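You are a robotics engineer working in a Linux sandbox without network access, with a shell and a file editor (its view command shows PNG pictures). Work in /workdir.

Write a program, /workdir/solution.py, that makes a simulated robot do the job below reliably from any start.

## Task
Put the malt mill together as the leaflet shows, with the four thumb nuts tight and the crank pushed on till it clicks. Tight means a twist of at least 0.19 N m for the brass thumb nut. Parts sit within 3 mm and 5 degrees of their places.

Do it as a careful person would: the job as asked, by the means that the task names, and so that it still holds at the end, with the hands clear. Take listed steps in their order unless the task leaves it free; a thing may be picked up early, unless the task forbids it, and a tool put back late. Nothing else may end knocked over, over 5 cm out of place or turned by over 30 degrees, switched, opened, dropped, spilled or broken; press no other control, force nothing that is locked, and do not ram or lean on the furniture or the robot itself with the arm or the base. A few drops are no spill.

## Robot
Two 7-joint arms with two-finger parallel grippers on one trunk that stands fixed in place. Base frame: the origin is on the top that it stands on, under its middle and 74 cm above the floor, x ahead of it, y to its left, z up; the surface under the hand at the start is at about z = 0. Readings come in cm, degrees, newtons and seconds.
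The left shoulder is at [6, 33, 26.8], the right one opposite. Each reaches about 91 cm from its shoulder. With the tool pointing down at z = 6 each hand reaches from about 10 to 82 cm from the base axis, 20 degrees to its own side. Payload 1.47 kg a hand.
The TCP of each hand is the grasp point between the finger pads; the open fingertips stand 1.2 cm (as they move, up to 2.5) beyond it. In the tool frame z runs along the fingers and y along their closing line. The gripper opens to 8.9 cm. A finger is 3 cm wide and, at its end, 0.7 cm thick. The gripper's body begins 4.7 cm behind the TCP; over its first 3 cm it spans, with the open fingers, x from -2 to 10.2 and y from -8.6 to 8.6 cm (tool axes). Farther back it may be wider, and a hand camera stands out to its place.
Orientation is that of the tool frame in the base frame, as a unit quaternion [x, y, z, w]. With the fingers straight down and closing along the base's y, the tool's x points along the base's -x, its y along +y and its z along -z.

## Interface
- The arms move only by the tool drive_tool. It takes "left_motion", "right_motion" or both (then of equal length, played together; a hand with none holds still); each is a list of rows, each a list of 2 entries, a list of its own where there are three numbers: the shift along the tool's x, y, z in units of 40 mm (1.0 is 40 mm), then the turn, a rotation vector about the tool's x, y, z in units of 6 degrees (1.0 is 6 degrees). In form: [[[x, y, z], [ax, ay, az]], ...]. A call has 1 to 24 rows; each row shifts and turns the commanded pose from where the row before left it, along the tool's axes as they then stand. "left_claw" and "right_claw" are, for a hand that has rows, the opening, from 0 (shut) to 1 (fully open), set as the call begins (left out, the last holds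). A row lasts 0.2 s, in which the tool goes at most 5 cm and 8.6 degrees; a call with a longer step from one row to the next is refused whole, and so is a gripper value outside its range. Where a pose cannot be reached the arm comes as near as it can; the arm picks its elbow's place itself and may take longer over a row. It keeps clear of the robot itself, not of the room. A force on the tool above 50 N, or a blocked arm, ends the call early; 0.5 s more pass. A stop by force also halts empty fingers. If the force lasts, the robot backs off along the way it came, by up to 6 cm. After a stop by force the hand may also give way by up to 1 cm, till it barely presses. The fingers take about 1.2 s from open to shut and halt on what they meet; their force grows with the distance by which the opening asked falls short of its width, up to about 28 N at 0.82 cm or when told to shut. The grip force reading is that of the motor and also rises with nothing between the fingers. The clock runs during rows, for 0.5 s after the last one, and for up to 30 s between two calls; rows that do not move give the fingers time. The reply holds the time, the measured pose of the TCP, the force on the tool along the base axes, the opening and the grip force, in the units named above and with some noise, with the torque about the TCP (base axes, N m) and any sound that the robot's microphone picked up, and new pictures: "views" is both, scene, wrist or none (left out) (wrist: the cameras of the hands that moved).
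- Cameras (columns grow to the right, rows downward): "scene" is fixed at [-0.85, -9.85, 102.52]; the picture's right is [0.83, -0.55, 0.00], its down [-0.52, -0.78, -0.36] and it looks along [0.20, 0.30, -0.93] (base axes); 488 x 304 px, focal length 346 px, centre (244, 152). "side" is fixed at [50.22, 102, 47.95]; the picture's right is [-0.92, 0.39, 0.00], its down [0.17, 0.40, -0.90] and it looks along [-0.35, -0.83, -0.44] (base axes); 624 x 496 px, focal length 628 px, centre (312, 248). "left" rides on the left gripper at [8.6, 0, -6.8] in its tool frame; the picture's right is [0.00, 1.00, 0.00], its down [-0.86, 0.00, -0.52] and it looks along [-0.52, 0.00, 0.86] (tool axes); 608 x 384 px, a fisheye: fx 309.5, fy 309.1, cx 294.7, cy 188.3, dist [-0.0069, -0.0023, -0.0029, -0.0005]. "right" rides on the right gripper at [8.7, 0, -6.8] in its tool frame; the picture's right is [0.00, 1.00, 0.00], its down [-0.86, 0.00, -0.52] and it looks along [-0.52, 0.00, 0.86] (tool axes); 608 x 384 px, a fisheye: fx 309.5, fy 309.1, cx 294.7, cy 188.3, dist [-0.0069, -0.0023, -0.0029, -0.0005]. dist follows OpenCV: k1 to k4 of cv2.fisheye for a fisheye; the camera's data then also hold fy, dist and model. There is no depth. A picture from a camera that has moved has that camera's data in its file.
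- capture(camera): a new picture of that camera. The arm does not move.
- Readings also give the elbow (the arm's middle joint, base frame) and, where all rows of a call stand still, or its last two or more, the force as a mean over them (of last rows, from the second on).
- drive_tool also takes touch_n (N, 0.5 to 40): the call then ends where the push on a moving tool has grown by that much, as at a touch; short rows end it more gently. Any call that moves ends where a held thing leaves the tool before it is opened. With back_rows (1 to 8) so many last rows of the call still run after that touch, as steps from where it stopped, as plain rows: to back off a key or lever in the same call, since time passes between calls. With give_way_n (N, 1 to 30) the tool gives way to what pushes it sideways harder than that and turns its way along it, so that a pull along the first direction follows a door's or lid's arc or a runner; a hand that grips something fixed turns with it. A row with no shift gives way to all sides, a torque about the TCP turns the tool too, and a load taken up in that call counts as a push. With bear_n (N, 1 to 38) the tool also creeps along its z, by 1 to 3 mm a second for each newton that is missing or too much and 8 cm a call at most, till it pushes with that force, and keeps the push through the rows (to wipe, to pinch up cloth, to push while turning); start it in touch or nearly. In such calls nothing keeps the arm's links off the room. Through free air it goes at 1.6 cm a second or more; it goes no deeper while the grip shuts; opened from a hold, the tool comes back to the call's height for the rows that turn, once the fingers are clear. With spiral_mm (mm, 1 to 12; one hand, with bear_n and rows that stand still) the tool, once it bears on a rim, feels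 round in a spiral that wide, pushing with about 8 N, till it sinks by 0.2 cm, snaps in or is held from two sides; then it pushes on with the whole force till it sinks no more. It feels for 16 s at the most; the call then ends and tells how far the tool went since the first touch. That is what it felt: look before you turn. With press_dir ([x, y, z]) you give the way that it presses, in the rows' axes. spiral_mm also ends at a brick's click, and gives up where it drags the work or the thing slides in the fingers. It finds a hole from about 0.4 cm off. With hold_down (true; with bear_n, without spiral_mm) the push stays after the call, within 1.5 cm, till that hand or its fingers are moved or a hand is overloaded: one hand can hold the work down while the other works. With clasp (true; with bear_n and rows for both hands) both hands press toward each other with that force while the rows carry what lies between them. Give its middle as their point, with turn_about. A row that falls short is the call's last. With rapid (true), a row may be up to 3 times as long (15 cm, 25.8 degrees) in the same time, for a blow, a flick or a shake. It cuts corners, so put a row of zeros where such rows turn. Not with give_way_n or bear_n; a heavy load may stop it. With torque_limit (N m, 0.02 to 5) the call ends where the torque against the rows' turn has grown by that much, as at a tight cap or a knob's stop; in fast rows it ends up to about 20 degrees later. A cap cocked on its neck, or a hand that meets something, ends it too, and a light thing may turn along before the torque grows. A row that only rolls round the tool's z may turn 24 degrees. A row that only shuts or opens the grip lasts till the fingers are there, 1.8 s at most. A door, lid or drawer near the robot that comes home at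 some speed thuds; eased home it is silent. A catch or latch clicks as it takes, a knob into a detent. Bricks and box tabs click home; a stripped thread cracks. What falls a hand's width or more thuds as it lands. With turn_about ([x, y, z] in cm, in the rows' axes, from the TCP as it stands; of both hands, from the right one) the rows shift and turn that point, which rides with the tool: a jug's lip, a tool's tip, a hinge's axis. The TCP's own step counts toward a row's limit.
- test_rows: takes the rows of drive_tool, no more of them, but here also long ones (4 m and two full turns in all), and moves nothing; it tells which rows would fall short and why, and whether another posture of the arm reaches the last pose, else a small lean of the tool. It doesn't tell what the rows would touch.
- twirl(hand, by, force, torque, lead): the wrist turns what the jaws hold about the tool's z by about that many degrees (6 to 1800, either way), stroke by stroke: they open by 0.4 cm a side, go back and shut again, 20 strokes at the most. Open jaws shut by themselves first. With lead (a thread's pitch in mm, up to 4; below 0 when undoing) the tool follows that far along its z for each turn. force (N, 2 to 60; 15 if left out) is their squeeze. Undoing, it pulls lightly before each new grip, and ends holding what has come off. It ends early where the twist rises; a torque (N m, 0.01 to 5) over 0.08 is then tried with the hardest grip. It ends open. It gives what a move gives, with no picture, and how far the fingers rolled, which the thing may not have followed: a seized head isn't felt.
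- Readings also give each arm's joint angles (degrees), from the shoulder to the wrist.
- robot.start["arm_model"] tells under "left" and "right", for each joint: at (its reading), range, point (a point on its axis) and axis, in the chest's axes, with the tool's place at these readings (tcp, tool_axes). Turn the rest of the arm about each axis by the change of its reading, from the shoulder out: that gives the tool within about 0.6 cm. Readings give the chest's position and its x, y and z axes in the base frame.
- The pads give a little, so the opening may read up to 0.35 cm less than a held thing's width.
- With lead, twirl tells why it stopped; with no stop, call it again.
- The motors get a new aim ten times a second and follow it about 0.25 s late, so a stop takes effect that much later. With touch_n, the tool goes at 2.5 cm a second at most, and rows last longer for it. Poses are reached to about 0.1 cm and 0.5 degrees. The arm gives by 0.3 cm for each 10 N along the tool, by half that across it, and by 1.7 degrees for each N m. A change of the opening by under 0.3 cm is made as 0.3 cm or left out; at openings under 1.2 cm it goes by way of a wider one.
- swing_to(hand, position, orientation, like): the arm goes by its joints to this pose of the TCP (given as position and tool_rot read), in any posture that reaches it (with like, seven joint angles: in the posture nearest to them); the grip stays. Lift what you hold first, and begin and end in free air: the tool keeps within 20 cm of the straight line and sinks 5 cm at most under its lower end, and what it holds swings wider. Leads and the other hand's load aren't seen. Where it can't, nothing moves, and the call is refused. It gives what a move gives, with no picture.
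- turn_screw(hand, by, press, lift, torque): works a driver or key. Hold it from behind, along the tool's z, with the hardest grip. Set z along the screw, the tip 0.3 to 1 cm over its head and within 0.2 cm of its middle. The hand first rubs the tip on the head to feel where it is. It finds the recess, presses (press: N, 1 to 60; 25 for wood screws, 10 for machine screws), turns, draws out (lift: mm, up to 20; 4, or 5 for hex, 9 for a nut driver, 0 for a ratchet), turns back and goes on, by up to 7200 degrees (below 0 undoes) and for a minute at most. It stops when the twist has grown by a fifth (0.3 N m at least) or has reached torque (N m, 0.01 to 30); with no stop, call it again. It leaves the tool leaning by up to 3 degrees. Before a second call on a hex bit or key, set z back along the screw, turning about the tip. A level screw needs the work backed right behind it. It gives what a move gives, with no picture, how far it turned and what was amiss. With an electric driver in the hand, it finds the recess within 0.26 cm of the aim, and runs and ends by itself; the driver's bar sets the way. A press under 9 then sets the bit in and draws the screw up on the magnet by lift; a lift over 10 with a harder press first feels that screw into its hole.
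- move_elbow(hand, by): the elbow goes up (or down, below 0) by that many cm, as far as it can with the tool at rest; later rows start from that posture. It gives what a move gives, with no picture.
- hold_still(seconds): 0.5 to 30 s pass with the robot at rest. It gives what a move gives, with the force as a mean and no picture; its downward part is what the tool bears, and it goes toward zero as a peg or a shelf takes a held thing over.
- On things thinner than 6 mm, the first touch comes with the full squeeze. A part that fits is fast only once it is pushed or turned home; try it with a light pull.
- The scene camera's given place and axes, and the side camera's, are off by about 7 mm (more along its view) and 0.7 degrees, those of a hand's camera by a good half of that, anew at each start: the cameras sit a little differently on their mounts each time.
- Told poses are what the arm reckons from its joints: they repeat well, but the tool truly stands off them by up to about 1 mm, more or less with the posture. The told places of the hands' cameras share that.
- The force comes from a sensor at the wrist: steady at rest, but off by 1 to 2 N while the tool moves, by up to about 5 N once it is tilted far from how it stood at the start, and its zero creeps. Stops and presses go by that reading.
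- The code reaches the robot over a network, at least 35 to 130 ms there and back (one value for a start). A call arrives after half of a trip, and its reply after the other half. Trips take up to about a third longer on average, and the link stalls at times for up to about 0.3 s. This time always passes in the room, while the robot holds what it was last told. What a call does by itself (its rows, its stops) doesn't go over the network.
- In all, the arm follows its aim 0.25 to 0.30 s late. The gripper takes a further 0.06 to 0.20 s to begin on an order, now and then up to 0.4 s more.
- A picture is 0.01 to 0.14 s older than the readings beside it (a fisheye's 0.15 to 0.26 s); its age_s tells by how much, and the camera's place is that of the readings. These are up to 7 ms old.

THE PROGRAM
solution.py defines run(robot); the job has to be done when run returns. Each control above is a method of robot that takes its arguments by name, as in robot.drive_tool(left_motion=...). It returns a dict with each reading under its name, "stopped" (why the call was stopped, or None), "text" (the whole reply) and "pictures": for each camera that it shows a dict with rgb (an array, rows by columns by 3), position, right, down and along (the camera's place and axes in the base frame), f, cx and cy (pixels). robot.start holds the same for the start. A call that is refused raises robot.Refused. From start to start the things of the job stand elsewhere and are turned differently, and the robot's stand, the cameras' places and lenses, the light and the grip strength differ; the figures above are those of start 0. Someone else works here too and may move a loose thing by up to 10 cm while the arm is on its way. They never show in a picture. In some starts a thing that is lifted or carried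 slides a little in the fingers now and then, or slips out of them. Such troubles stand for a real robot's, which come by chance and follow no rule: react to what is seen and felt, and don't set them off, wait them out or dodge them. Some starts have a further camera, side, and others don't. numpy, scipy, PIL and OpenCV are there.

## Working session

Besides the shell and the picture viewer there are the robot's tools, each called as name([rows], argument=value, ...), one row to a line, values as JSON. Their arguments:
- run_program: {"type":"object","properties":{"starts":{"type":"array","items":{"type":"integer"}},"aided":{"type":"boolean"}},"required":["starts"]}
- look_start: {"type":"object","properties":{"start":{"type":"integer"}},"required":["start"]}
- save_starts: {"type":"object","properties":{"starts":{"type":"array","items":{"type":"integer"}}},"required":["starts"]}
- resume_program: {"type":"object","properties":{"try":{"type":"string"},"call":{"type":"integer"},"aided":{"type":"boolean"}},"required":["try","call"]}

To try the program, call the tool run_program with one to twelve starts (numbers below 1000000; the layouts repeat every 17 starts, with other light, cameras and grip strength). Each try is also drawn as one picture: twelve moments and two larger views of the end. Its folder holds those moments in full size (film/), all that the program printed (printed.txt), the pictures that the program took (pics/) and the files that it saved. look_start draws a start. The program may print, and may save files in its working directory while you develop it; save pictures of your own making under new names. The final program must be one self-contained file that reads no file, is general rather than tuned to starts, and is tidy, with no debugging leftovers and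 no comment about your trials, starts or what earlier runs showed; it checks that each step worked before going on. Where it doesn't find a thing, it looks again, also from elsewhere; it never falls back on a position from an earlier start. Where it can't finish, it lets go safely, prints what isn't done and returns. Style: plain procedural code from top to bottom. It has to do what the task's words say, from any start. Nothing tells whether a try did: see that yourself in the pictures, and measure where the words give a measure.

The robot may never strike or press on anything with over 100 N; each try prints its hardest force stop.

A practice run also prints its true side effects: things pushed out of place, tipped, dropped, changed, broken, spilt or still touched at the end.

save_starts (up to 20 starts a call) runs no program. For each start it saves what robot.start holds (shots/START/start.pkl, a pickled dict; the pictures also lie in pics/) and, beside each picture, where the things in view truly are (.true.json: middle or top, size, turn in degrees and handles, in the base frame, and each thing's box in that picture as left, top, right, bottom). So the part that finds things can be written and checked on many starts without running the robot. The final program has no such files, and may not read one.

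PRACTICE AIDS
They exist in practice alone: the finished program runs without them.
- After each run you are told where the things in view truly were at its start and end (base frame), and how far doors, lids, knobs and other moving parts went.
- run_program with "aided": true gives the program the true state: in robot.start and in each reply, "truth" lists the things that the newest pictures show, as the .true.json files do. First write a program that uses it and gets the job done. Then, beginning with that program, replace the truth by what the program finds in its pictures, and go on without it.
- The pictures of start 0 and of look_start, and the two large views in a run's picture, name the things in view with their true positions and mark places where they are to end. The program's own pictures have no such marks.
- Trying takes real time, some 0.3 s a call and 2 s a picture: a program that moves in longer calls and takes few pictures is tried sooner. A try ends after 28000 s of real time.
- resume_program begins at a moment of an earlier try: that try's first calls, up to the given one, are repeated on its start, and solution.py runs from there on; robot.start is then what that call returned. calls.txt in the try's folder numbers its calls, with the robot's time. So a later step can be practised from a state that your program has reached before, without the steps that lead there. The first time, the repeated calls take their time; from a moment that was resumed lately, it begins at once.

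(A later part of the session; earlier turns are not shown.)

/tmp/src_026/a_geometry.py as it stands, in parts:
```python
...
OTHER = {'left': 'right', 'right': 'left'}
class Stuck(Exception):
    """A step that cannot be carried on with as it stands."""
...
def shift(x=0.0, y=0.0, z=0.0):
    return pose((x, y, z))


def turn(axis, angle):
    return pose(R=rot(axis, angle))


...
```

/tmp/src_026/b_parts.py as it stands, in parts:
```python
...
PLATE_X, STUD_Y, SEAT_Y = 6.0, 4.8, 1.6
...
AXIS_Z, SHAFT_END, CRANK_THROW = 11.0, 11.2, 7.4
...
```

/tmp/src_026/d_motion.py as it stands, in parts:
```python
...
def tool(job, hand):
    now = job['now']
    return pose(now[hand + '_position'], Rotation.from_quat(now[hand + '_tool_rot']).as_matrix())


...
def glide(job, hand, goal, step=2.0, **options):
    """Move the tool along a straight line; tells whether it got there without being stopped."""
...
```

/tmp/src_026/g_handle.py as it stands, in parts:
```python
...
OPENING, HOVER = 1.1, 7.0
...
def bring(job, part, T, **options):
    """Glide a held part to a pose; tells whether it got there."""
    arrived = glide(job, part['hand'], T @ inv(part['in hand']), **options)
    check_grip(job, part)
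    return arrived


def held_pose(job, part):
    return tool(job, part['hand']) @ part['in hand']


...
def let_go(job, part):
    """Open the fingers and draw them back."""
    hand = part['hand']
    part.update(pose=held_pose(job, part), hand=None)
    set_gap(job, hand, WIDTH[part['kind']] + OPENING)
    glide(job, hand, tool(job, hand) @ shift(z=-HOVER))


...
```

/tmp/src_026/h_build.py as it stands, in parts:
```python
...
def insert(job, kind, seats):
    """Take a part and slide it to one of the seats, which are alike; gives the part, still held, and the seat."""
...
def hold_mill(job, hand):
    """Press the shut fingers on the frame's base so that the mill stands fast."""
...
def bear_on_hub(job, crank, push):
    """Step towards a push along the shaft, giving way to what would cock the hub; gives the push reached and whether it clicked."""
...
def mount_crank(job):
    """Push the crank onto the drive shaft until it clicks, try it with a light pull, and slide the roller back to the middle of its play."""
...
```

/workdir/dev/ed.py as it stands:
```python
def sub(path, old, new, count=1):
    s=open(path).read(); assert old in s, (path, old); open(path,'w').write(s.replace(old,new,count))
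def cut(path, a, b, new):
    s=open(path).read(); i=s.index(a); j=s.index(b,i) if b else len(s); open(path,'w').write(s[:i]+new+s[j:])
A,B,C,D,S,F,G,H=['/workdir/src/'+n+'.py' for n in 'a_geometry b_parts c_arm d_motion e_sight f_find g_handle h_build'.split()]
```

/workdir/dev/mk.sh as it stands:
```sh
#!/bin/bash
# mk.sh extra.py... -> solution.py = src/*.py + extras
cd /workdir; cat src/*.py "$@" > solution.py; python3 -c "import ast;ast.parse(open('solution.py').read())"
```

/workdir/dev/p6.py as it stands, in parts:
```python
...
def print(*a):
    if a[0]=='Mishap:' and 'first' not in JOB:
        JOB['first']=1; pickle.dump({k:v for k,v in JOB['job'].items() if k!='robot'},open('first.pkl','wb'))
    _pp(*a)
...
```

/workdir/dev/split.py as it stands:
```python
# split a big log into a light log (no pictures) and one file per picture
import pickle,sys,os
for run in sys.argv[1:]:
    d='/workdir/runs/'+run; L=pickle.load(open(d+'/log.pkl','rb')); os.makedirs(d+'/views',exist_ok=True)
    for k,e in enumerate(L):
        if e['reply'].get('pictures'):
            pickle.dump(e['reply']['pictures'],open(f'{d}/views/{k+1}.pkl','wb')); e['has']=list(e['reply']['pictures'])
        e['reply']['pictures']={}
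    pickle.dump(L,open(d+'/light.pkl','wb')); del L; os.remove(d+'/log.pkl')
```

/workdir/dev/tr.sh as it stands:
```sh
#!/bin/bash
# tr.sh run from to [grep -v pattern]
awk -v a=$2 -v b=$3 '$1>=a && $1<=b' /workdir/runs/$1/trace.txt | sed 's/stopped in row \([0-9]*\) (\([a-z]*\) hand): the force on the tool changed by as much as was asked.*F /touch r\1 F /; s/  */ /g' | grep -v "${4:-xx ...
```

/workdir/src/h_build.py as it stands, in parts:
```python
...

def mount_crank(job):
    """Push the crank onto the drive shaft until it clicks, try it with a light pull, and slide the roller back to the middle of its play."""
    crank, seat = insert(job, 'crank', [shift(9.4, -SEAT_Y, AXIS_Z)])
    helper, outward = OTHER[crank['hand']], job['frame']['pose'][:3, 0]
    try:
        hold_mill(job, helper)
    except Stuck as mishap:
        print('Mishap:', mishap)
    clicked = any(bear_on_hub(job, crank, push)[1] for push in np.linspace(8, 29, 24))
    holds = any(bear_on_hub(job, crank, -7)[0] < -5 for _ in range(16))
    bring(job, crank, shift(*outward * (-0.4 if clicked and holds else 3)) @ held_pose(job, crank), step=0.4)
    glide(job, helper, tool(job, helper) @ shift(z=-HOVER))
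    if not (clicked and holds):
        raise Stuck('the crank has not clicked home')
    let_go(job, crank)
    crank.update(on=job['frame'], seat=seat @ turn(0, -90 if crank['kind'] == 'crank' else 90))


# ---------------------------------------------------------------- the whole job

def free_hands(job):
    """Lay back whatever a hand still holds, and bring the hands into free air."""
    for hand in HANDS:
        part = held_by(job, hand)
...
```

View /workdir/runs/026_start217/film.png

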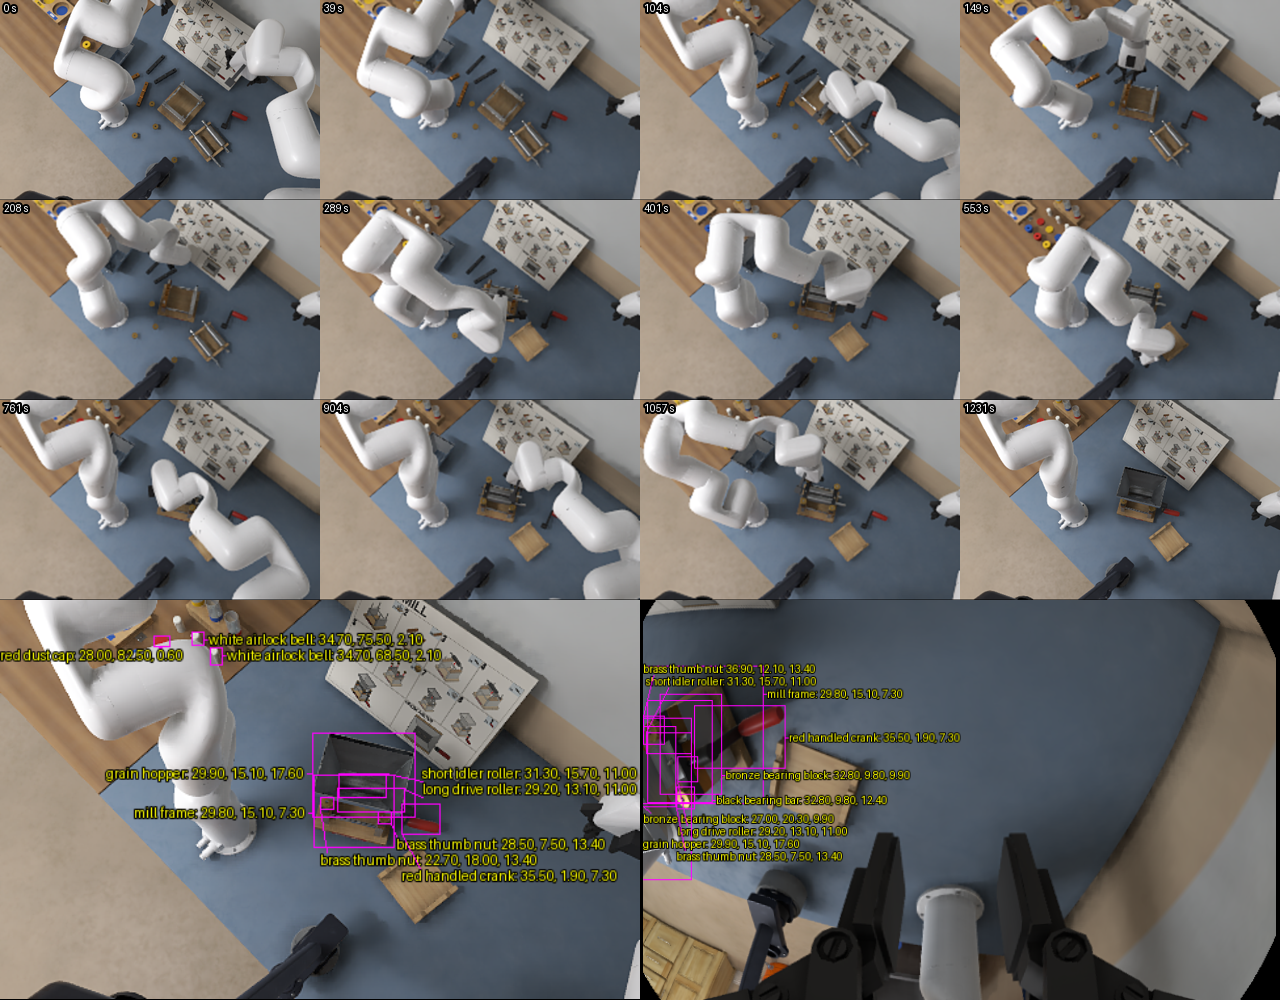

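```bash
cd /workdir && python3 dev/split.py 026_start213 026_start216 026_start217 026_start218; for r in 213 216 217 218; do echo == $r; grep -A120 "STEP mount_crank" runs/026_start$r/trace.txt | sed 's/  */ /g' | awk '/snap/{f=1} f||/inserted/' | grep -v path | awk '!s[$1]++' | cut -c1-110; done; cat dev/c2.py
```

```text
== 213
 454 947 inserted [ 0.28 0.09 -0.03 0.03 -0.17 0.03] F [ 1.74 0.93 -0.9 ] T [-0.09, 0.01, 0.04]
 476 975 text: heard: snap
 477 976 load [15.5 6.91 0.09 -0.03 0.09 0.06] [ 9.77 -1.11 11.06] 2.56
 478 977 load [11.4 6.73 1. 0.06 -0.09 0.21] [ 9.8 -1.16 11.04] 2.56
 479 978 load [ 9.28 5.57 0.1 0.07 -0.05 0.22] [ 9.81 -1.19 11.04] 2.56
 480 978 load [6.47 5.18 0.1 0.01 0.06 0.33] [ 9.92 -1.25 11.07] 2.52
 481 979 load [ 3.86 3.61 1.9 0.07 -0.02 0.38] [10.01 -1.31 11.08] 2.48
 482 980 load [1.65 3.44 1.21 0.09 0.03 0.49] [10.09 -1.38 11.11] 2.48
 483 981 load [-1.67 3.96 0.72 0.08 0.01 0.6 ] [10.21 -1.46 11.14] 2.45
 484 982 load [-3.87 1.9 1.62 0.04 -0.01 0.48] [10.28 -1.51 11.17] 2.41
 485 983 load [-2.89 0.24 1.91 0.03 -0.09 0.22] [10.57 -1.57 11.09] 2.41
 486 984 load [-4.22 0. 1.21 0.05 -0.07 0.26] [10.7 -1.55 11.08] 2.41
 487 984 load [-6.48 0.33 1.12 0.08 -0.17 0.2 ] [10.75 -1.59 11.11] 2.41
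 496 998 PRINT The mill is put together.
== 216
 505 1048 inserted [ 0.23 0.15 -0.02 -0.03 0.32 -0.08] F [ 1.61 -0.01 0.3 ] T [-0.03, 0.0, 0.04]
 524 1072 text: heard: snap
 525 1073 load [12.99 2.88 1.38 -0.04 0.01 -0.07] [ 9.84 -1.2 11.07] 2.51
 526 1074 load [10.45 4.47 1.08 -0.04 -0.03 0.17] [ 9.84 -1.22 11.08] 2.51
 527 1074 load [ 6.54 2.91 1.49 0.03 -0.05 0.18] [ 9.89 -1.26 11.09] 2.51
 528 1075 load [ 4.14 3.15 0.79 -0.04 -0.03 0.31] [ 9.96 -1.36 11.11] 2.48
 529 1076 load [ 1.9 1.68 1.2 0.01 -0.01 0.35] [10.05 -1.42 11.14] 2.43
 530 1077 load [-2.27 2.47 1.8 -0.01 -0.12 0.58] [10.14 -1.5 11.17] 2.43
 531 1078 load [-3.7 2.38 2.3 -0.05 -0.02 0.55] [10.22 -1.56 11.17] 2.40
 532 1079 load [-4.14 0.44 2.51 -0.02 -0.05 0.3 ] [10.35 -1.61 11.16] 2.40
 533 1079 load [-3.12 -1.2 1.4 -0.04 -0.06 0.13] [10.7 -1.61 11.07] 2.40
 534 1080 load [-5.3 0.42 1.11 -0.05 -0.08 0.33] [10.71 -1.62 11.06] 2.40
 543 1095 PRINT The mill is put together.
== 217
 607 1180 inserted [ 0.02 0.08 0.01 -0.4 -0.03 0.11] F [1.91 0.54 0.09] T [-0.21, -0.08, 0.0]
 631 1208 text: heard: snap
 632 1208 load [16.55 7.23 0.94 0.12 -0.01 0.1 ] [ 9.23 -0.99 11.03] 2.59
 633 1209 load [12.98 6.59 0.46 0.1 0.01 0.19] [ 9.26 -1.04 11.02] 2.59
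 634 1210 load [10. 7. -0.44 0.13 0.01 0.36] [ 9.27 -1.06 11.03] 2.59
 635 1211 load [8.19 6.42 0.67 0.13 0.01 0.38] [ 9.37 -1.16 11.05] 2.56
 636 1212 load [ 3.96 6.04 0.58 0.12 -0. 0.54] [ 9.49 -1.25 11.12] 2.52
 637 1212 load [ 1.78 4.4 1.79 0.08 -0.08 0.49] [ 9.59 -1.35 11.14] 2.48
 638 1213 load [-0.86 3.58 1.7 0.06 -0.09 0.55] [ 9.68 -1.42 11.16] 2.45
 639 1214 load [-3.09 3.69 1.5 0.04 0.08 0.6 ] [ 9.79 -1.51 11.18] 2.45
 640 1215 load [-3.55 0.62 2.61 0.06 -0.08 0.28] [ 9.89 -1.57 11.17] 2.39
 641 1216 load [-3.12 -0.66 1.91 0.1 -0.1 0.2 ] [10.19 -1.6 11.17] 2.39
 642 1216 load [-4.46 0.21 1.61 0.08 -0.08 0.27] [10.3 -1.6 11.1] 2.39
 643 1217 load [-5.29 -1.05 1.02 0.05 -0.02 0.06] [10.36 -1.64 11.08] 2.39
 652 1231 PRINT The mill is put together.
== 218
 490 1027 inserted [ 0.1 -0.02 -0.01 0.04 -0.12 0.07] F [ 3.66 0.82 -0.81] T [-0.07, -0.03, -0.01]
 511 1053 text: heard: snap
 512 1054 load [16.63 6.14 0.36 -0.1 0.12 0.12] [ 9.56 -1.2 11.03] 2.60
 513 1054 load [11.89 7.4 0.47 -0.08 0.06 0.42] [ 9.57 -1.21 11.04] 2.60
 514 1055 load [ 8.2 7.4 -0.22 -0.14 0.09 0.47] [ 9.65 -1.27 11.05] 2.55
 515 1056 load [ 5.49 6.26 -0.12 -0.1 0.07 0.49] [ 9.71 -1.35 11.07] 2.52
 516 1057 load [ 2.38 3.78 0.39 -0.06 0.01 0.47] [ 9.88 -1.47 11.13] 2.49
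 517 1058 load [-0.17 3.83 -0.11 0.01 0.05 0.54] [ 9.95 -1.51 11.18] 2.44
 518 1058 load [-3.34 3.41 0.2 -0.06 0.01 0.54] [10.08 -1.59 11.26] 2.41
 519 1059 load [-4.45 2.12 1.1 -0.07 0.04 0.34] [10.18 -1.64 11.27] 2.41
 520 1060 load [-2.88 0.85 0.9 -0.06 -0.02 0.13] [10.44 -1.67 11.14] 2.41
 521 1061 load [-6.93 1.54 -0.39 -0.03 0.1 0.23] [10.47 -1.69 11.16] 2.41
 529 1074 PRINT The mill is put together.
exec(open('/workdir/dev/lib.py').read())
run,a,b=sys.argv[1],int(sys.argv[2]),int(sys.argv[3])
np.set_printoptions(precision=1)
for k in range(a,b+1):
    e=light(run)[k-1]; ar=e['args']; h=ar.get('hand') or ('left' if 'left_motion' in ar else 'right'); n=e['now']
    print(k,e['control'][:5],h[0],n['t'],np.array(n[h+'_position']),'q',np.round(n[h+'_joint angles']).astype(int),'F',n[h+'_contact_force'],'g',n[h+'_finger_gap'],len(ar.get(h+'_motion',[])),*[f'{k}={v}' for k,v in ar.items() if 'motion' not in k and k not in('like','position','orientation','hand')],(e['reply']['stopped'] or '')[:60])
```

```bash
cd /workdir && python3 dev/c2.py 026_start213 487 491 | cut -c1-170; python3 dev/c2.py 026_start217 643 647| cut -c1-170; dev/tr.sh 026_start216 240 290; python3 dev/c2.py 026_start216 247 262 | cut -c1-190; dev/tr.sh 026_start218 250 275;  python3 dev/c2.py 026_start218 255 262 | cut -c1-190
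```

```text
487 drive r 984.4 [42.6  3.7 12.9] q [ 21  15  20 118  16  46  88] F [-2.9, 6.1, -0.4] g 2.41 1 
488 drive r 985.3 [42.6  3.8 12.9] q [ 21  15  20 118  15  46  88] F [-2.2, 1.2, -0.6] g 2.41 1 
489 drive l 986.9 [38.  21.8 10.2] q [-34  19  49 124  -1  76  23] F [-0.6, -0.2, 0.3] g 0.0 4 
490 drive r 988.1 [42.7  3.7 12.9] q [ 22  15  19 118  14  46  89] F [0.1, 0.4, -0.1] g 3.53 1 right_claw=0.3941441441441441 
491 drive r 989.5 [43.7  2.  19.6] q [ 20   9  18 113  15  57  88] F [0.1, 0.2, -0.5] g 3.53 4 
643 drive r 1217.1 [42.9  3.4 13. ] q [ 24  15  16 118  16  46  90] F [-3.6, 4.9, 0.2] g 2.39 1 
644 drive r 1217.9 [42.9  3.4 13. ] q [ 24  15  16 118  16  46  90] F [-2.1, 2.6, 0.3] g 2.39 1 
645 drive l 1219.3 [39.3 21.3 10.3] q [-21  18  36 121   1  77  20] F [0.3, 0.7, 0.1] g 0.0 4 
646 drive r 1220.5 [43.1  3.4 12.9] q [ 24  15  16 118  16  46  90] F [-0.1, 0.8, 0.3] g 3.53 1 right_claw=0.3941441441441441 
647 drive r 1221.8 [44.   1.8 19.7] q [ 22   9  15 113  16  57  90] F [-0.3, 0.8, 0.6] g 3.53 4 
 240 398 search nut 0.85 [-0.13 -0.01 -0.04 -0.04 -0.41 -0.01]
 240 398 match sight_frame frame 0.69 902 [29.03 16.1 -0.01] -60.2
 242 401 search nut 0.90 [-0.13 -0.01 -0.04 -0.07 -0.37 -0.02]
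 242 401 match sight_frame frame 0.69 889 [29.01 16.1 0.03] -60.0
 244 404 STOP touch r7 F [0.0, 0.1, 0.9] T [-0.04, -0.02, 0.0]
 244 404 inserted [-0.02 0.08 0.05 0.02 0.08 0.05] F [-0.09 0.05 0.9 ] T [-0.04, -0.02, 0.0]
 247 407 match mount_part nut 0.74 60 off [ 6.05 -4.82 13.18 1.34 0.34 179.99]
 247 407 STEP mount_part nut
 247 407 plan plan_from nut [7.12 3.54] None 0.0s
 247 407 plan plan_from nut [16. 6.5] ('right', 18, 'pitch 0', array([30.2, 23.7])) 0.5s
 247 407 plan plan_relocation nut [7.12 3.54] ('right', 17, 'pitch 15', array([16. , 6.5])) 0.9s
 247 407 path left 0.80 1 0.0s
 252 419 match take nut 0.78 65 [7.14 3.52 0.02] -90.3
 253 419 test: right hand would fall short: row 3, 4 (row 3: the arm would meet the robot's body; short by 1.5 cm and 0.0 degrees; no clear posture reaches the last pose from here)
 253 419 PRINT Mishap: the fingers cannot get round the nut
 257 426 plan plan_from nut [7.14 3.52] None 0.0s
 257 426 plan plan_from nut [16. 6.5] ('right', 18, 'pitch 0', array([30.2, 23.7])) 0.5s
 257 426 plan plan_relocation nut [7.14 3.52] ('right', 21, 'pitch 15', array([16. , 6.5])) 1.3s
 260 433 match take nut 0.28 25 [7.14 3.66 0.02] 59.7
 260 433 PRINT Mishap: the nut is not where it was
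 264 438 identify 1 nut 0.75 [7.15 3.62 0.04] -0 1.0s
 271 450 identify 2 nut 0.71 [7.16 3.64 0.13] 1 0.7s
 271 450 plan plan_from nut [7.16 3.64] None 0.0s
 271 450 plan plan_from nut [16. 6.5] ('right', 19, 'pitch 0', array([30.2, 23.7])) 0.4s
 271 450 plan plan_relocation nut [7.16 3.64] ('left', 22, 'pitch 30', array([16. , 6.5])) 1.3s
 271 450 path right 0.80 1 0.0s
 277 465 match take nut 0.84 72 [7.1 3.54 0.04] 150.9
 280 469 match take nut 0.81 75 [ 7.01 3.57 -0.02] 151.2
 282 472 took nut left 2.48 27.00
247 drive l 407.3 [27.9  8.3 23.1] q [ 34 -28  12 143   7  65 -18] F [-0.4, 0.1, 0.1] g 3.73 1 views=wrist 
248 swing l 412.4 [43.8 40.6 27.7] q [-47 -18  34 124   6  75  -8] F [-0.1, 0.1, 0.1] g 3.73 0 
249 swing l 414.9 [21.  73.7 32.6] q [-129   -8   55  105    6   85    2] F [0.1, 0.0, 0.4] g 3.73 0 
250 drive r 416.5 [ 44.9 -22.6  33.4] q [ 15 -15   0 115   0  80   0] F [0.0, -0.1, 0.4] g 3.73 1 right_claw=0.41666666666666663 
251 swing r 418.2 [ 7.1  6.  10. ] q [ 46  10  44 129  -8  59   5] F [-0.1, -0.1, 0.0] g 3.73 0 
252 drive r 419.0 [ 7.1  6.  10. ] q [ 46  10  44 129  -8  59   5] F [0.0, -0.1, 0.1] g 3.73 1 views=wrist 
253 test_ r 419.0 [ 7.1  6.  10. ] q [ 46  10  44 129  -8  59   5] F [0.0, -0.1, 0.1] g 3.73 4 
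254 drive r 420.4 [ 7.1  6.  10. ] q [ 46  10  44 129  -8  59   5] F [0.0, -0.1, 0.1] g 4.83 1 right_claw=0.5439189189189189 
255 drive r 421.8 [ 7.1  7.8 16.8] q [ 45   5  44 121  -4  70   2] F [0.0, 0.2, 0.4] g 4.83 4 
256 swing r 425.7 [10.1  9.1 25. ] q [  40    4   40  108    9   85 -147] F [-0.3, 0.4, 0.6] g 4.83 0 
257 drive r 426.5 [10.1  9.  25. ] q [  40    5   40  108    8   85 -147] F [-0.1, 0.3, 0.4] g 4.83 1 views=wrist 
258 drive r 431.0 [10.1  9.  25. ] q [  40    4   40  108    8   85 -147] F [0.0, 0.3, 0.2] g 3.73 1 right_claw=0.41666666666666663 
259 swing r 432.3 [ 8.9  6.5 10. ] q [  21   16   63  129   -9   58 -148] F [0.1, 0.2, 0.6] g 3.73 0 
260 drive r 433.2 [ 8.9  6.5 10. ] q [  21   16   64  129   -9   58 -148] F [-0.2, 0.1, 0.5] g 3.73 1 views=wrist 
261 drive r 434.4 [ 8.9  6.5 10. ] q [  21   16   64  129   -9   58 -148] F [-0.2, 0.1, 0.5] g 4.83 1 right_claw=0.5439189189189189 
262 drive r 435.9 [ 9.8  8.  16.8] q [  16    9   68  121   -2   69 -154] F [0.1, 0.3, 0.4] g 4.83 4 
 250 427 STOP touch r5 F [-0.8, -0.7, -0.4] T [-0.02, -0.04, 0.01]
 251 430 STOP stopped in row 1 (right hand): it sank and bears again, or is held from two sides; the commanded pose is now t F [-0.2, -0.2, 0.3] T [0.0, -0.02, 0.01]
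 251 430 text: the right tool went since the first touch: [-0.03, -0.06, -1.02]
 251 430 inserted [ 0.08 0.04 0.13 0.34 0.4 -0.07] F [ 0.15 -0.24 0.3 ] T [0.0, -0.02, 0.01]
 254 434 match mount_part nut 0.74 61 off [ 6.01 4.82 13.29 0.04 0.48 -60.01]
 254 434 STEP mount_part nut
 254 434 plan plan_from nut [30.6 39.51] ('left', 25, 'pitch 0', array([27.7, 12.1])) 0.3s
 254 434 plan plan_from nut [15.89 23.16] ('right', 23, 'pitch 0', array([27.7, 12.1])) 0.3s
 255 435 path right 1.80 3 0.3s
 259 442 match take nut 0.80 61 [15.93 23.07 0.01] -119.6
 260 442 test: right hand would fall short: row 4 (row 4: the arm would meet the robot's body; short by 1.8 cm and 0.0 degrees; no clear posture reaches the last pose from here; it does with the tool turned by 
 260 442 PRINT Mishap: the fingers cannot get round the nut
 262 445 text: right hand out of reach, approached as far as the arm can: row 3 (row 3: the arm would meet the other arm; short by 1.7 cm and 0.0 degrees)
 262 445 path right 0.80 2 0.1s
 267 455 plan plan_from nut [30.6 39.51] ('left', 19, 'pitch 0', array([27.7, 12.1])) 0.3s
 267 455 plan plan_from nut [15.93 23.07] ('right', 24, 'pitch 0', array([27.7, 12.1])) 0.2s
 272 461 match take nut 0.69 60 [30.57 39.52 0.05] 59.6
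 275 465 match take nut 0.69 60 [30.58 39.53 0.09] 59.5
255 drive r 435.1 [37.1 14.3 23.1] q [46 20 13 92 -4 70 17] F [0.1, 0.0, 0.3] g 3.72 1 right_claw=0.41666666666666663 
256 swing r 437.9 [26.8 -3.6 36.9] q [ 43  10 -15  95  40 127   2] F [2.1, -0.1, 0.7] g 3.72 0 
257 swing r 439.8 [12.8 11.1 11.8] q [ 69  18   6 112  11  70 -13] F [0.4, 0.8, 0.9] g 3.72 0 
258 swing r 441.3 [15.9 23.1  9.9] q [ 72  28   9 102  -5  51  23] F [-0.2, -0.1, 0.0] g 3.72 0 
259 drive r 442.1 [15.9 23.2 10. ] q [ 72  28   9 102  -5  51  23] F [-0.2, -0.1, 0.2] g 3.72 1 views=wrist 
260 test_ r 442.1 [15.9 23.2 10. ] q [ 72  28   9 102  -5  51  23] F [-0.2, -0.1, 0.2] g 3.72 4 
261 drive r 443.4 [15.9 23.2 10. ] q [ 72  28   9 102  -5  51  23] F [-0.1, -0.2, 0.1] g 4.79 1 right_claw=0.5427927927927928 
262 drive r 444.6 [15.9 23.2 13.5] q [ 72  25   9 100  -4  56  22] F [-0.2, 0.2, 0.1] g 4.79 4 
```

```bash
cd /workdir && cat > /tmp/e.py <<'EOF'
exec(open('/workdir/dev/ed.py').read())
cut(H, 'def mount_crank(', '# ---------------------------------------------------------------- the whole job', '''def mount_crank(job):
    """Push the crank onto the drive shaft until it clicks, try it with a light pull, and slide the roller back to the middle of its play."""
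    crank, seat = insert(job, 'crank', [shift(9.4, -SEAT_Y, AXIS_Z)])
    helper, outward = OTHER[crank['hand']], job['frame']['pose'][:3, 0]
    try:
        hold_mill(job, helper)
    except Stuck as mishap:
        print('Mishap:', mishap)
    clicked = any(bear_on_hub(job, crank, push)[1] for push in np.linspace(8, 29, 24))
    holds = any(bear_on_hub(job, crank, -7)[0] < -5 for _ in range(16))
    pulled = held_pose(job, crank)
    if not (clicked and holds):
        bring(job, crank, shift(*3 * outward) @ pulled, step=0.4)
        raise Stuck('the crank has not clicked home')
    for _ in range(8):
        if outward @ (pulled - held_pose(job, crank))[:3, 3] < 0.42:
            bear_on_hub(job, crank, 5)
    glide(job, helper, tool(job, helper) @ shift(z=-HOVER))
    let_go(job, crank)
    crank.update(on=job['frame'], seat=seat @ turn(0, -90 if crank['kind'] == 'crank' else 90))


''')
EOF
python3 /tmp/e.py && python3 dev/p6.py 15
```

```text
#404 The mill is put together.
layout 15 sim 729 real 27 takes 18 fake 0 frame [27. 14.] -78
```

```bash
cd /workdir && dev/mk.sh dev/dbg.py; rm -rf /tmp/src_027; cp -r src /tmp/src_027
```

```text
(no output)
```

run_program(starts=[219,220,206,207,221,209,210,211])

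```text
start 219: the program ran to its end; ended at 1206 s after 647 calls; force stops 0; side effects: none; picture: runs/027_start219/film.png
truly, at the start (base frame, cm): mill frame middle [25.8, 14.9, 7.3], turned -91.0 degrees; bronze bearing block middle [17.1, 43.1, 1.1], turned 169.0 degrees; black bearing bar middle [38.2, 20.6, 1.4], turned 173.0 degrees; bronze bearing block middle [10.2, 15.6, 1.1], turned 137.0 degrees; black bearing bar middle [27.3, 34.6, 1.4], turned -93.0 degrees; long drive roller middle [15.6, -13.8, 2.2], turned 174.0 degrees; short idler roller middle [22.6, -13.3, 2.2], turned 174.0 degrees; grain hopper middle [33.0, 47.3, 5.0], turned 161.0 degrees; brass thumb nut middle [6.2, -5.9, 0.9], turned 83.0 degrees; brass thumb nut middle [29.8, -0.2, 0.9], turned 174.0 degrees; brass thumb nut middle [22.7, 1.9, 0.9], turned 112.0 degrees; brass thumb nut middle [32.7, -11.0, 0.9], turned -164.0 degrees; red handled crank middle [41.4, -11.0, 1.2], turned -6.0 degrees; mill leaflet middle [54.1, 17.0, 13.3], turned -90.0 degrees; roller cradle middle [19.1, -12.9, 1.1], turned -96.0 degrees
truly, at the end (base frame, cm): mill frame middle [27.1, 14.1, 7.3], turned -90.0 degrees; bronze bearing block middle [27.0, 8.1, 9.9], turned 89.0 degrees; black bearing bar middle [27.1, 20.1, 12.4], turned 90.0 degrees; bronze bearing block middle [27.1, 20.0, 9.9], turned 90.0 degrees; black bearing bar middle [27.0, 8.0, 12.4], turned -91.0 degrees; long drive roller middle [25.5, 13.0, 11.0], turned 179.0 degrees; short idler roller middle [28.7, 14.1, 11.0], turned 179.0 degrees; grain hopper middle [27.1, 14.0, 17.6], turned 90.0 degrees; brass thumb nut middle [31.9, 20.1, 13.4], turned 178.0 degrees; brass thumb nut middle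 [31.8, 8.1, 13.4], turned 151.0 degrees; brass thumb nut middle [22.2, 8.1, 13.4], turned 119.0 degrees; brass thumb nut middle [22.3, 20.1, 13.4], turned -156.0 degrees; red handled crank middle [25.4, 0.2, 7.3], turned 0.0 degrees; blue banded airlock middle [37.2, 70.5, 5.5], turned 90.0 degrees; blue bung middle [15.7, 77.5, 1.6], turned 90.0 degrees; yellow banded airlock middle [37.2, 77.5, 5.5], turned 90.0 degrees
#647 The mill is put together.

start 220: the program ran to its end; ended at 1023 s after 543 calls; force stops 0; side effects: none; picture: runs/027_start220/film.png
truly, at the start (base frame, cm): mill frame middle [30.1, 23.4, 7.3], turned 13.0 degrees; bronze bearing block middle [8.7, 16.4, 1.1], turned -89.0 degrees; black bearing bar middle [47.3, 30.8, 1.4], turned 178.0 degrees; bronze bearing block middle [27.9, 46.7, 1.1], turned -9.0 degrees; black bearing bar middle [31.3, 36.5, 1.4], turned -90.0 degrees; long drive roller middle [21.0, -9.9, 2.2], turned 172.0 degrees; short idler roller middle [28.1, -9.7, 2.2], turned 172.0 degrees; grain hopper middle [39.6, 52.7, 5.0], turned -96.0 degrees; brass thumb nut middle [32.4, 8.2, 0.9], turned 25.0 degrees; brass thumb nut middle [5.3, 10.3, 0.9], turned -70.0 degrees; brass thumb nut middle [8.7, 22.9, 0.9], turned -58.0 degrees; brass thumb nut middle [26.8, 7.5, 0.9], turned 27.0 degrees; red handled crank middle [42.4, 5.1, 1.2], turned 18.0 degrees; mill leaflet middle [60.1, 10.4, 13.3], turned -89.0 degrees; yellow bung middle [20.7, 68.5, 1.6], turned 90.0 degrees; red bung middle [20.7, 75.5, 1.6], turned 90.0 degrees
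truly, at the end (base frame, cm): mill frame middle [32.2, 22.0, 7.3], turned -79.0 degrees; bronze bearing block middle [31.1, 27.9, 9.9], turned 101.0 degrees; black bearing bar middle [31.0, 27.9, 12.4], turned -79.0 degrees; bronze bearing block middle [33.4, 16.2, 9.9], turned -79.0 degrees; black bearing bar middle [33.4, 16.1, 12.4], turned -79.0 degrees; long drive roller middle [30.9, 20.7, 11.0], turned -169.0 degrees; short idler roller middle [33.8, 22.4, 11.0], turned -169.0 degrees; grain hopper middle [32.2, 21.9, 17.6], turned -78.0 degrees; brass thumb nut middle [28.6, 15.2, 13.4], turned 15.0 degrees; brass thumb nut middle [35.7, 28.8, 13.4], turned -42.0 degrees; brass thumb nut middle [38.1, 17.1, 13.4], turned 15.0 degrees; red handled crank middle [33.4, 8.1, 7.3], turned 12.0 degrees; blue bung middle [20.7, 82.5, 1.6], turned 90.0 degrees; white airlock bell middle [34.7, 75.5, 2.1], turned 90.0 degrees; white airlock bell middle [34.7, 68.5, 2.1], turned 90.0 degrees; blue banded airlock middle [42.2, 75.5, 5.5], turned 90.0 degrees
#543 The mill is put together.

start 206: the program ran to its end; ended at 1145 s after 585 calls; force stops 0; side effects: none; picture: runs/027_start206/film.png
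truly, at the start (base frame, cm): mill frame middle [22.4, 28.0, 7.3], turned -85.0 degrees; bronze bearing block middle [13.6, 40.1, 1.1], turned -88.0 degrees; black bearing bar middle [32.6, 40.0, 1.4], turned -86.0 degrees; bronze bearing block middle [33.6, 46.3, 1.1], turned -93.0 degrees; black bearing bar middle [42.3, 58.3, 1.4], turned 166.0 degrees; long drive roller middle [19.6, -3.7, 2.2], turned -175.0 degrees; short idler roller middle [26.5, -1.9, 2.2], turned -175.0 degrees; grain hopper middle [19.3, 58.0, 5.0], turned -14.0 degrees; brass thumb nut middle [7.6, 23.1, 0.9], turned -161.0 degrees; brass thumb nut middle [29.9, 15.4, 0.9], turned 59.0 degrees; brass thumb nut middle [10.4, 0.6, 0.9], turned -173.0 degrees; brass thumb nut middle [37.0, 26.1, 0.9], turned 178.0 degrees; red handled crank middle [40.1, 6.8, 1.2], turned 20.0 degrees; mill leaflet middle [58.8, 26.3, 13.3], turned -87.0 degrees; roller cradle middle [22.9, -2.2, 1.1], turned -85.0 degrees; red banded airlock middle [42.2, 73.5, 5.5], turned 90.0 degrees
truly, at the end (base frame, cm): mill frame middle [29.0, 19.2, 7.3], turned -48.0 degrees; bronze bearing block middle [33.1, 14.7, 9.9], turned -48.0 degrees; black bearing bar middle [25.1, 23.7, 12.4], turned -47.0 degrees; bronze bearing block middle [25.0, 23.6, 9.9], turned -48.0 degrees; black bearing bar middle [33.1, 14.7, 12.4], turned 132.0 degrees; long drive roller middle [28.6, 17.4, 11.0], turned -138.0 degrees; short idler roller middle [30.3, 20.2, 11.0], turned -138.0 degrees; grain hopper middle [29.1, 19.2, 17.6], turned -48.0 degrees; brass thumb nut middle [36.6, 17.9, 13.4], turned 161.0 degrees; brass thumb nut middle [21.5, 20.4, 13.4], turned 83.0 degrees; brass thumb nut middle [28.6, 26.8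, 13.4], turned 149.0 degrees; brass thumb nut middle [29.5, 11.5, 13.4], turned 78.0 degrees; red handled crank middle [37.2, 7.9, 7.3], turned 43.0 degrees; yellow bung middle [20.7, 73.5, 1.6], turned 90.0 degrees; white airlock bell middle [34.7, 73.5, 2.1], turned 90.0 degrees; blue bung middle [20.7, 87.5, 1.6], turned 90.0 degrees
#585 The mill is put together.

start 207: the program ran to its end; ended at 1285 s after 656 calls; force stops 0; side effects: none; picture: runs/027_start207/film.png
truly, at the start (base frame, cm): mill frame middle [18.4, 19.1, 7.3], turned 93.0 degrees; bronze bearing block middle [23.7, 40.8, 1.1], turned 50.0 degrees; black bearing bar middle [33.7, 28.6, 1.4], turned -123.0 degrees; bronze bearing block middle [42.6, 32.9, 1.1], turned -177.0 degrees; black bearing bar middle [40.1, 16.1, 1.4], turned -62.0 degrees; long drive roller middle [21.6, -8.0, 2.2], turned -178.0 degrees; short idler roller middle [28.5, -6.6, 2.2], turned -178.0 degrees; grain hopper middle [30.0, 53.9, 5.0], turned -178.0 degrees; brass thumb nut middle [43.5, 22.8, 0.9], turned -11.0 degrees; brass thumb nut middle [37.0, 37.2, 0.9], turned -95.0 degrees; brass thumb nut middle [12.6, 4.6, 0.9], turned 84.0 degrees; brass thumb nut middle [29.4, 7.4, 0.9], turned -82.0 degrees; red handled crank middle [38.9, 1.8, 1.2], turned -2.0 degrees; red banded airlock middle [42.2, 68.5, 5.5], turned 90.0 degrees; white airlock bell middle [34.7, 68.5, 2.1], turned 90.0 degrees; mill leaflet middle [60.0, 21.5, 13.3], turned -90.0 degrees
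truly, at the end (base frame, cm): mill frame middle [26.8, 16.1, 7.3], turned -49.0 degrees; bronze bearing block middle [30.9, 11.6, 9.9], turned 131.0 degrees; black bearing bar middle [30.9, 11.6, 12.4], turned -49.0 degrees; bronze bearing block middle [23.0, 20.6, 9.9], turned 131.0 degrees; black bearing bar middle [23.0, 20.6, 12.4], turned -49.0 degrees; long drive roller middle [26.4, 14.3, 11.0], turned -139.0 degrees; short idler roller middle [28.1, 17.1, 11.0], turned -139.0 degrees; grain hopper middle [26.9, 16.1, 17.6], turned 131.0 degrees; brass thumb nut middle [27.2, 8.4, 13.4], turned -50.0 degrees; brass thumb nut middle [34.4, 14.8, 13.4], turned 41.0 degrees; red handled crank middle [34.9, 4.7, 7.3], turned 77.0 degrees; red bung middle [20.7, 75.5, 1.6], turned 90.0 degrees; yellow bung middle [20.7, 68.5, 1.6], turned 90.0 degrees; blue bung middle [20.7, 82.5, 1.6], turned 90.0 degrees; yellow dust cap middle [28.0, 75.5, 0.6], turned 90.0 degrees; blue dust cap middle [28.0, 68.5, 0.6], turned 90.0 degrees
#159 Mishap: the idler has slipped out of the fingers
#337 Mishap: the nut has slipped out of the fingers
#364 Mishap: the tipped nut is not where it was
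#656 The mill is put together.

start 221: the program ran to its end; ended at 1059 s after 516 calls; force stops 0; side effects: none; picture: runs/027_start221/film.png
truly, at the start (base frame, cm): mill frame middle [33.3, 16.6, 7.3], turned 94.0 degrees; bronze bearing block middle [20.6, 33.4, 1.1], turned -56.0 degrees; black bearing bar middle [36.3, 33.8, 1.4], turned 90.0 degrees; bronze bearing block middle [17.9, 45.5, 1.1], turned 85.0 degrees; black bearing bar middle [36.1, 38.5, 1.4], turned -100.0 degrees; long drive roller middle [21.9, -10.5, 2.2], turned 169.0 degrees; short idler roller middle [29.0, -10.7, 2.2], turned 169.0 degrees; grain hopper middle [40.4, 54.5, 5.0], turned 32.0 degrees; brass thumb nut middle [5.9, -7.8, 0.9], turned 116.0 degrees; brass thumb nut middle [10.0, 16.8, 0.9], turned -28.0 degrees; brass thumb nut middle [5.8, 10.8, 0.9], turned -66.0 degrees; brass thumb nut middle [17.0, 7.4, 0.9], turned 160.0 degrees; red handled crank middle [41.3, -3.8, 1.2], turned -25.0 degrees; red banded airlock middle [42.2, 68.5, 5.5], turned 90.0 degrees; mill leaflet middle [59.1, 22.0, 13.3], turned -90.0 degrees; white airlock bell middle [34.7, 68.5, 2.1], turned 90.0 degrees
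truly, at the end (base frame, cm): mill frame middle [28.9, 15.0, 7.3], turned -60.0 degrees; bronze bearing block middle [25.9, 20.2, 9.9], turned -60.0 degrees; black bearing bar middle [25.9, 20.2, 12.4], turned 120.0 degrees; bronze bearing block middle [31.9, 9.9, 9.9], turned 120.0 degrees; black bearing bar middle [31.9, 9.9, 12.4], turned -60.0 degrees; long drive roller middle [28.1, 13.4, 11.0], turned -150.0 degrees; short idler roller middle [30.2, 16.0, 11.0], turned -150.0 degrees; grain hopper middle [28.9, 15.0, 17.6], turned 120.0 degrees; brass thumb nut middle [30.1, 22.6, 13.4], turned 4.0 degrees; brass thumb nut middle [27.7, 7.4, 13.4], turned -143.0 degrees; brass thumb nut middle [36.0, 12.2, 13.4], turned -151.0 degrees; brass thumb nut middle [21.8, 17.9, 13.4], turned 134.0 degrees; red handled crank middle [34.4, 2.2, 7.3], turned -150.0 degrees; red bung middle [20.7, 75.5, 1.6], turned 90.0 degrees; yellow bung middle [20.7, 68.5, 1.6], turned 90.0 degrees; blue bung middle [20.7, 82.5, 1.6], turned 90.0 degrees
#439 Mishap: the crank has slipped out of the fingers
#516 The mill is put together.

start 209: the program ran to its end; ended at 1164 s after 576 calls; force stops 0; side effects: none; picture: runs/027_start209/film.png
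truly, at the start (base frame, cm): mill frame middle [25.5, 13.3, 7.3], turned -174.0 degrees; bronze bearing block middle [29.3, 29.8, 1.1], turned -5.0 degrees; black bearing bar middle [42.1, 17.8, 1.4], turned -171.0 degrees; bronze bearing block middle [33.5, 39.9, 1.1], turned -89.0 degrees; black bearing bar middle [41.8, 51.5, 1.4], turned -1.0 degrees; long drive roller middle [21.0, -9.4, 2.2], turned -167.0 degrees; short idler roller middle [27.6, -6.7, 2.2], turned -167.0 degrees; grain hopper middle [29.0, 54.1, 5.0], turned -118.0 degrees; brass thumb nut middle [20.3, 35.4, 0.9], turned -107.0 degrees; brass thumb nut middle [12.3, 19.7, 0.9], turned -63.0 degrees; brass thumb nut middle [40.7, 6.7, 0.9], turned 167.0 degrees; brass thumb nut middle [7.7, -0.3, 0.9], turned -142.0 degrees; red handled crank middle [40.0, -3.0, 1.2], turned 4.0 degrees; mill leaflet middle [56.5, 15.9, 13.3], turned -90.0 degrees; roller cradle middle [24.1, -7.5, 1.1], turned -77.0 degrees
truly, at the end (base frame, cm): mill frame middle [28.0, 16.1, 7.3], turned -60.0 degrees; bronze bearing block middle [25.0, 21.3, 9.9], turned 120.0 degrees; black bearing bar middle [25.0, 21.3, 12.4], turned 121.0 degrees; bronze bearing block middle [31.1, 11.0, 9.9], turned -60.0 degrees; black bearing bar middle [31.1, 11.0, 12.4], turned -60.0 degrees; long drive roller middle [27.3, 14.4, 11.0], turned -150.0 degrees; short idler roller middle [29.3, 17.0, 11.0], turned -150.0 degrees; grain hopper middle [28.0, 16.1, 17.6], turned -59.0 degrees; brass thumb nut middle [26.9, 8.5, 13.4], turned 163.0 degrees; brass thumb nut middle [35.2, 13.4, 13.4], turned 90.0 degrees; brass thumb nut middle [20.8, 18.9, 13.4], turned -155.0 degrees; brass thumb nut middle [29.1, 23.7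, 13.4], turned -104.0 degrees; red handled crank middle [33.6, 3.3, 7.3], turned -150.0 degrees; yellow bung middle [20.7, 68.5, 1.6], turned 90.0 degrees; blue bung middle [20.7, 82.5, 1.6], turned 90.0 degrees; white airlock bell middle [34.7, 75.5, 2.1], turned 90.0 degrees
#576 The mill is put together.

start 210: the program ran to its end; ended at 1229 s after 591 calls; force stops 0; side effects: none; picture: runs/027_start210/film.png
truly, at the start (base frame, cm): mill frame middle [21.4, 24.7, 7.3], turned -97.0 degrees; bronze bearing block middle [33.8, 28.8, 1.1], turned 6.0 degrees; black bearing bar middle [18.6, 51.5, 1.4], turned -163.0 degrees; bronze bearing block middle [7.8, 19.7, 1.1], turned 16.0 degrees; black bearing bar middle [31.6, 40.6, 1.4], turned -102.0 degrees; long drive roller middle [10.3, -4.9, 2.2], turned -173.0 degrees; short idler roller middle [17.1, -2.8, 2.2], turned -173.0 degrees; grain hopper middle [38.3, 56.5, 5.0], turned 6.0 degrees; brass thumb nut middle [39.8, 26.9, 0.9], turned -146.0 degrees; brass thumb nut middle [27.8, 8.7, 0.9], turned -25.0 degrees; brass thumb nut middle [45.3, -1.5, 0.9], turned -3.0 degrees; brass thumb nut middle [5.6, 9.9, 0.9], turned 134.0 degrees; red handled crank middle [37.6, 7.7, 1.2], turned 2.0 degrees; red banded airlock middle [37.2, 73.5, 5.5], turned 90.0 degrees; mill leaflet middle [55.3, 24.2, 13.3], turned -90.0 degrees; white airlock bell middle [29.7, 73.5, 2.1], turned 90.0 degrees
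truly, at the end (base frame, cm): mill frame middle [27.9, 14.0, 7.3], turned -59.0 degrees; bronze bearing block middle [31.1, 8.9, 9.9], turned -59.0 degrees; black bearing bar middle [31.1, 8.9, 12.4], turned 121.0 degrees; bronze bearing block middle [25.0, 19.2, 9.9], turned 121.0 degrees; black bearing bar middle [24.9, 19.3, 12.4], turned -59.0 degrees; long drive roller middle [27.3, 12.4, 11.0], turned -149.0 degrees; short idler roller middle [29.5, 14.8, 11.0], turned -149.0 degrees; grain hopper middle [28.0, 14.0, 17.6], turned -59.0 degrees; brass thumb nut middle [29.0, 21.7, 13.4], turned -174.0 degrees; brass thumb nut middle [20.7, 16.7, 13.4], turned -2.0 degrees; brass thumb nut middle [35.1, 11.4, 13.4], turned -52.0 degrees; brass thumb nut middle [26.9, 6.4, 13.4], turned 144.0 degrees; red handled crank middle [33.8, 1.4, 7.3], turned -151.0 degrees; red banded airlock middle [37.2, 73.5, 5.5], turned 90.0 degrees; white airlock bell middle [29.7, 73.5, 2.1], turned 90.0 degrees; blue dust cap middle [23.0, 73.5, 0.6], turned 90.0 degrees
#225 Mishap: the left arm was stopped on its way
#492 Mishap: the hopper has slipped out of the fingers
#591 The mill is put together.

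start 211: the program ran to its end; ended at 1142 s after 574 calls; force stops 0; side effects: none; picture: runs/027_start211/film.png
truly, at the start (base frame, cm): mill frame middle [27.7, 27.0, 7.3], turned -93.0 degrees; bronze bearing block middle [15.9, 41.8, 1.1], turned -118.0 degrees; black bearing bar middle [31.1, 44.4, 1.4], turned -86.0 degrees; bronze bearing block middle [42.5, 19.9, 1.1], turned -23.0 degrees; black bearing bar middle [45.8, 50.5, 1.4], turned -4.0 degrees; long drive roller middle [21.6, 0.2, 2.2], turned -179.0 degrees; short idler roller middle [28.6, 1.5, 2.2], turned -179.0 degrees; grain hopper middle [29.9, 56.9, 5.0], turned 177.0 degrees; brass thumb nut middle [31.6, 14.7, 0.9], turned 136.0 degrees; brass thumb nut middle [12.1, 13.7, 0.9], turned 133.0 degrees; brass thumb nut middle [41.2, 41.5, 0.9], turned 159.0 degrees; brass thumb nut middle [7.0, 8.2, 0.9], turned 63.0 degrees; red handled crank middle [39.9, -2.8, 1.2], turned -15.0 degrees; mill leaflet middle [59.1, 27.0, 13.3], turned -90.0 degrees; roller cradle middle [25.0, 1.4, 1.1], turned -89.0 degrees; red banded airlock middle [42.2, 73.5, 5.5], turned 90.0 degrees
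truly, at the end (base frame, cm): mill frame middle [32.9, 24.1, 7.3], turned -66.0 degrees; bronze bearing block middle [35.4, 18.7, 9.9], turned -66.0 degrees; black bearing bar middle [35.3, 18.7, 12.4], turned 114.0 degrees; bronze bearing block middle [30.5, 29.6, 9.9], turned -66.0 degrees; black bearing bar middle [30.5, 29.6, 12.4], turned -66.0 degrees; long drive roller middle [32.0, 22.6, 11.0], turned -156.0 degrees; short idler roller middle [34.4, 24.8, 11.0], turned -156.0 degrees; grain hopper middle [32.9, 24.1, 17.6], turned 114.0 degrees; brass thumb nut middle [39.7, 20.6, 13.4], turned -130.0 degrees; brass thumb nut middle [30.9, 16.7, 13.4], turned 104.0 degrees; brass thumb nut middle [26.0, 27.6, 13.4], turned 102.0 degrees; brass thumb nut middle [34.8, 31.5, 13.4], turned 92.0 degrees; red handled crank middle [37.1, 10.8, 7.3], turned -157.0 degrees; red banded airlock middle [42.2, 73.5, 5.5], turned 90.0 degrees; blue banded airlock middle [42.2, 80.5, 5.5], turned 90.0 degrees; yellow banded airlock middle [42.2, 87.5, 5.5], turned 90.0 degrees
#305 Mishap: the nut is not where it was
#574 The mill is put together.
```

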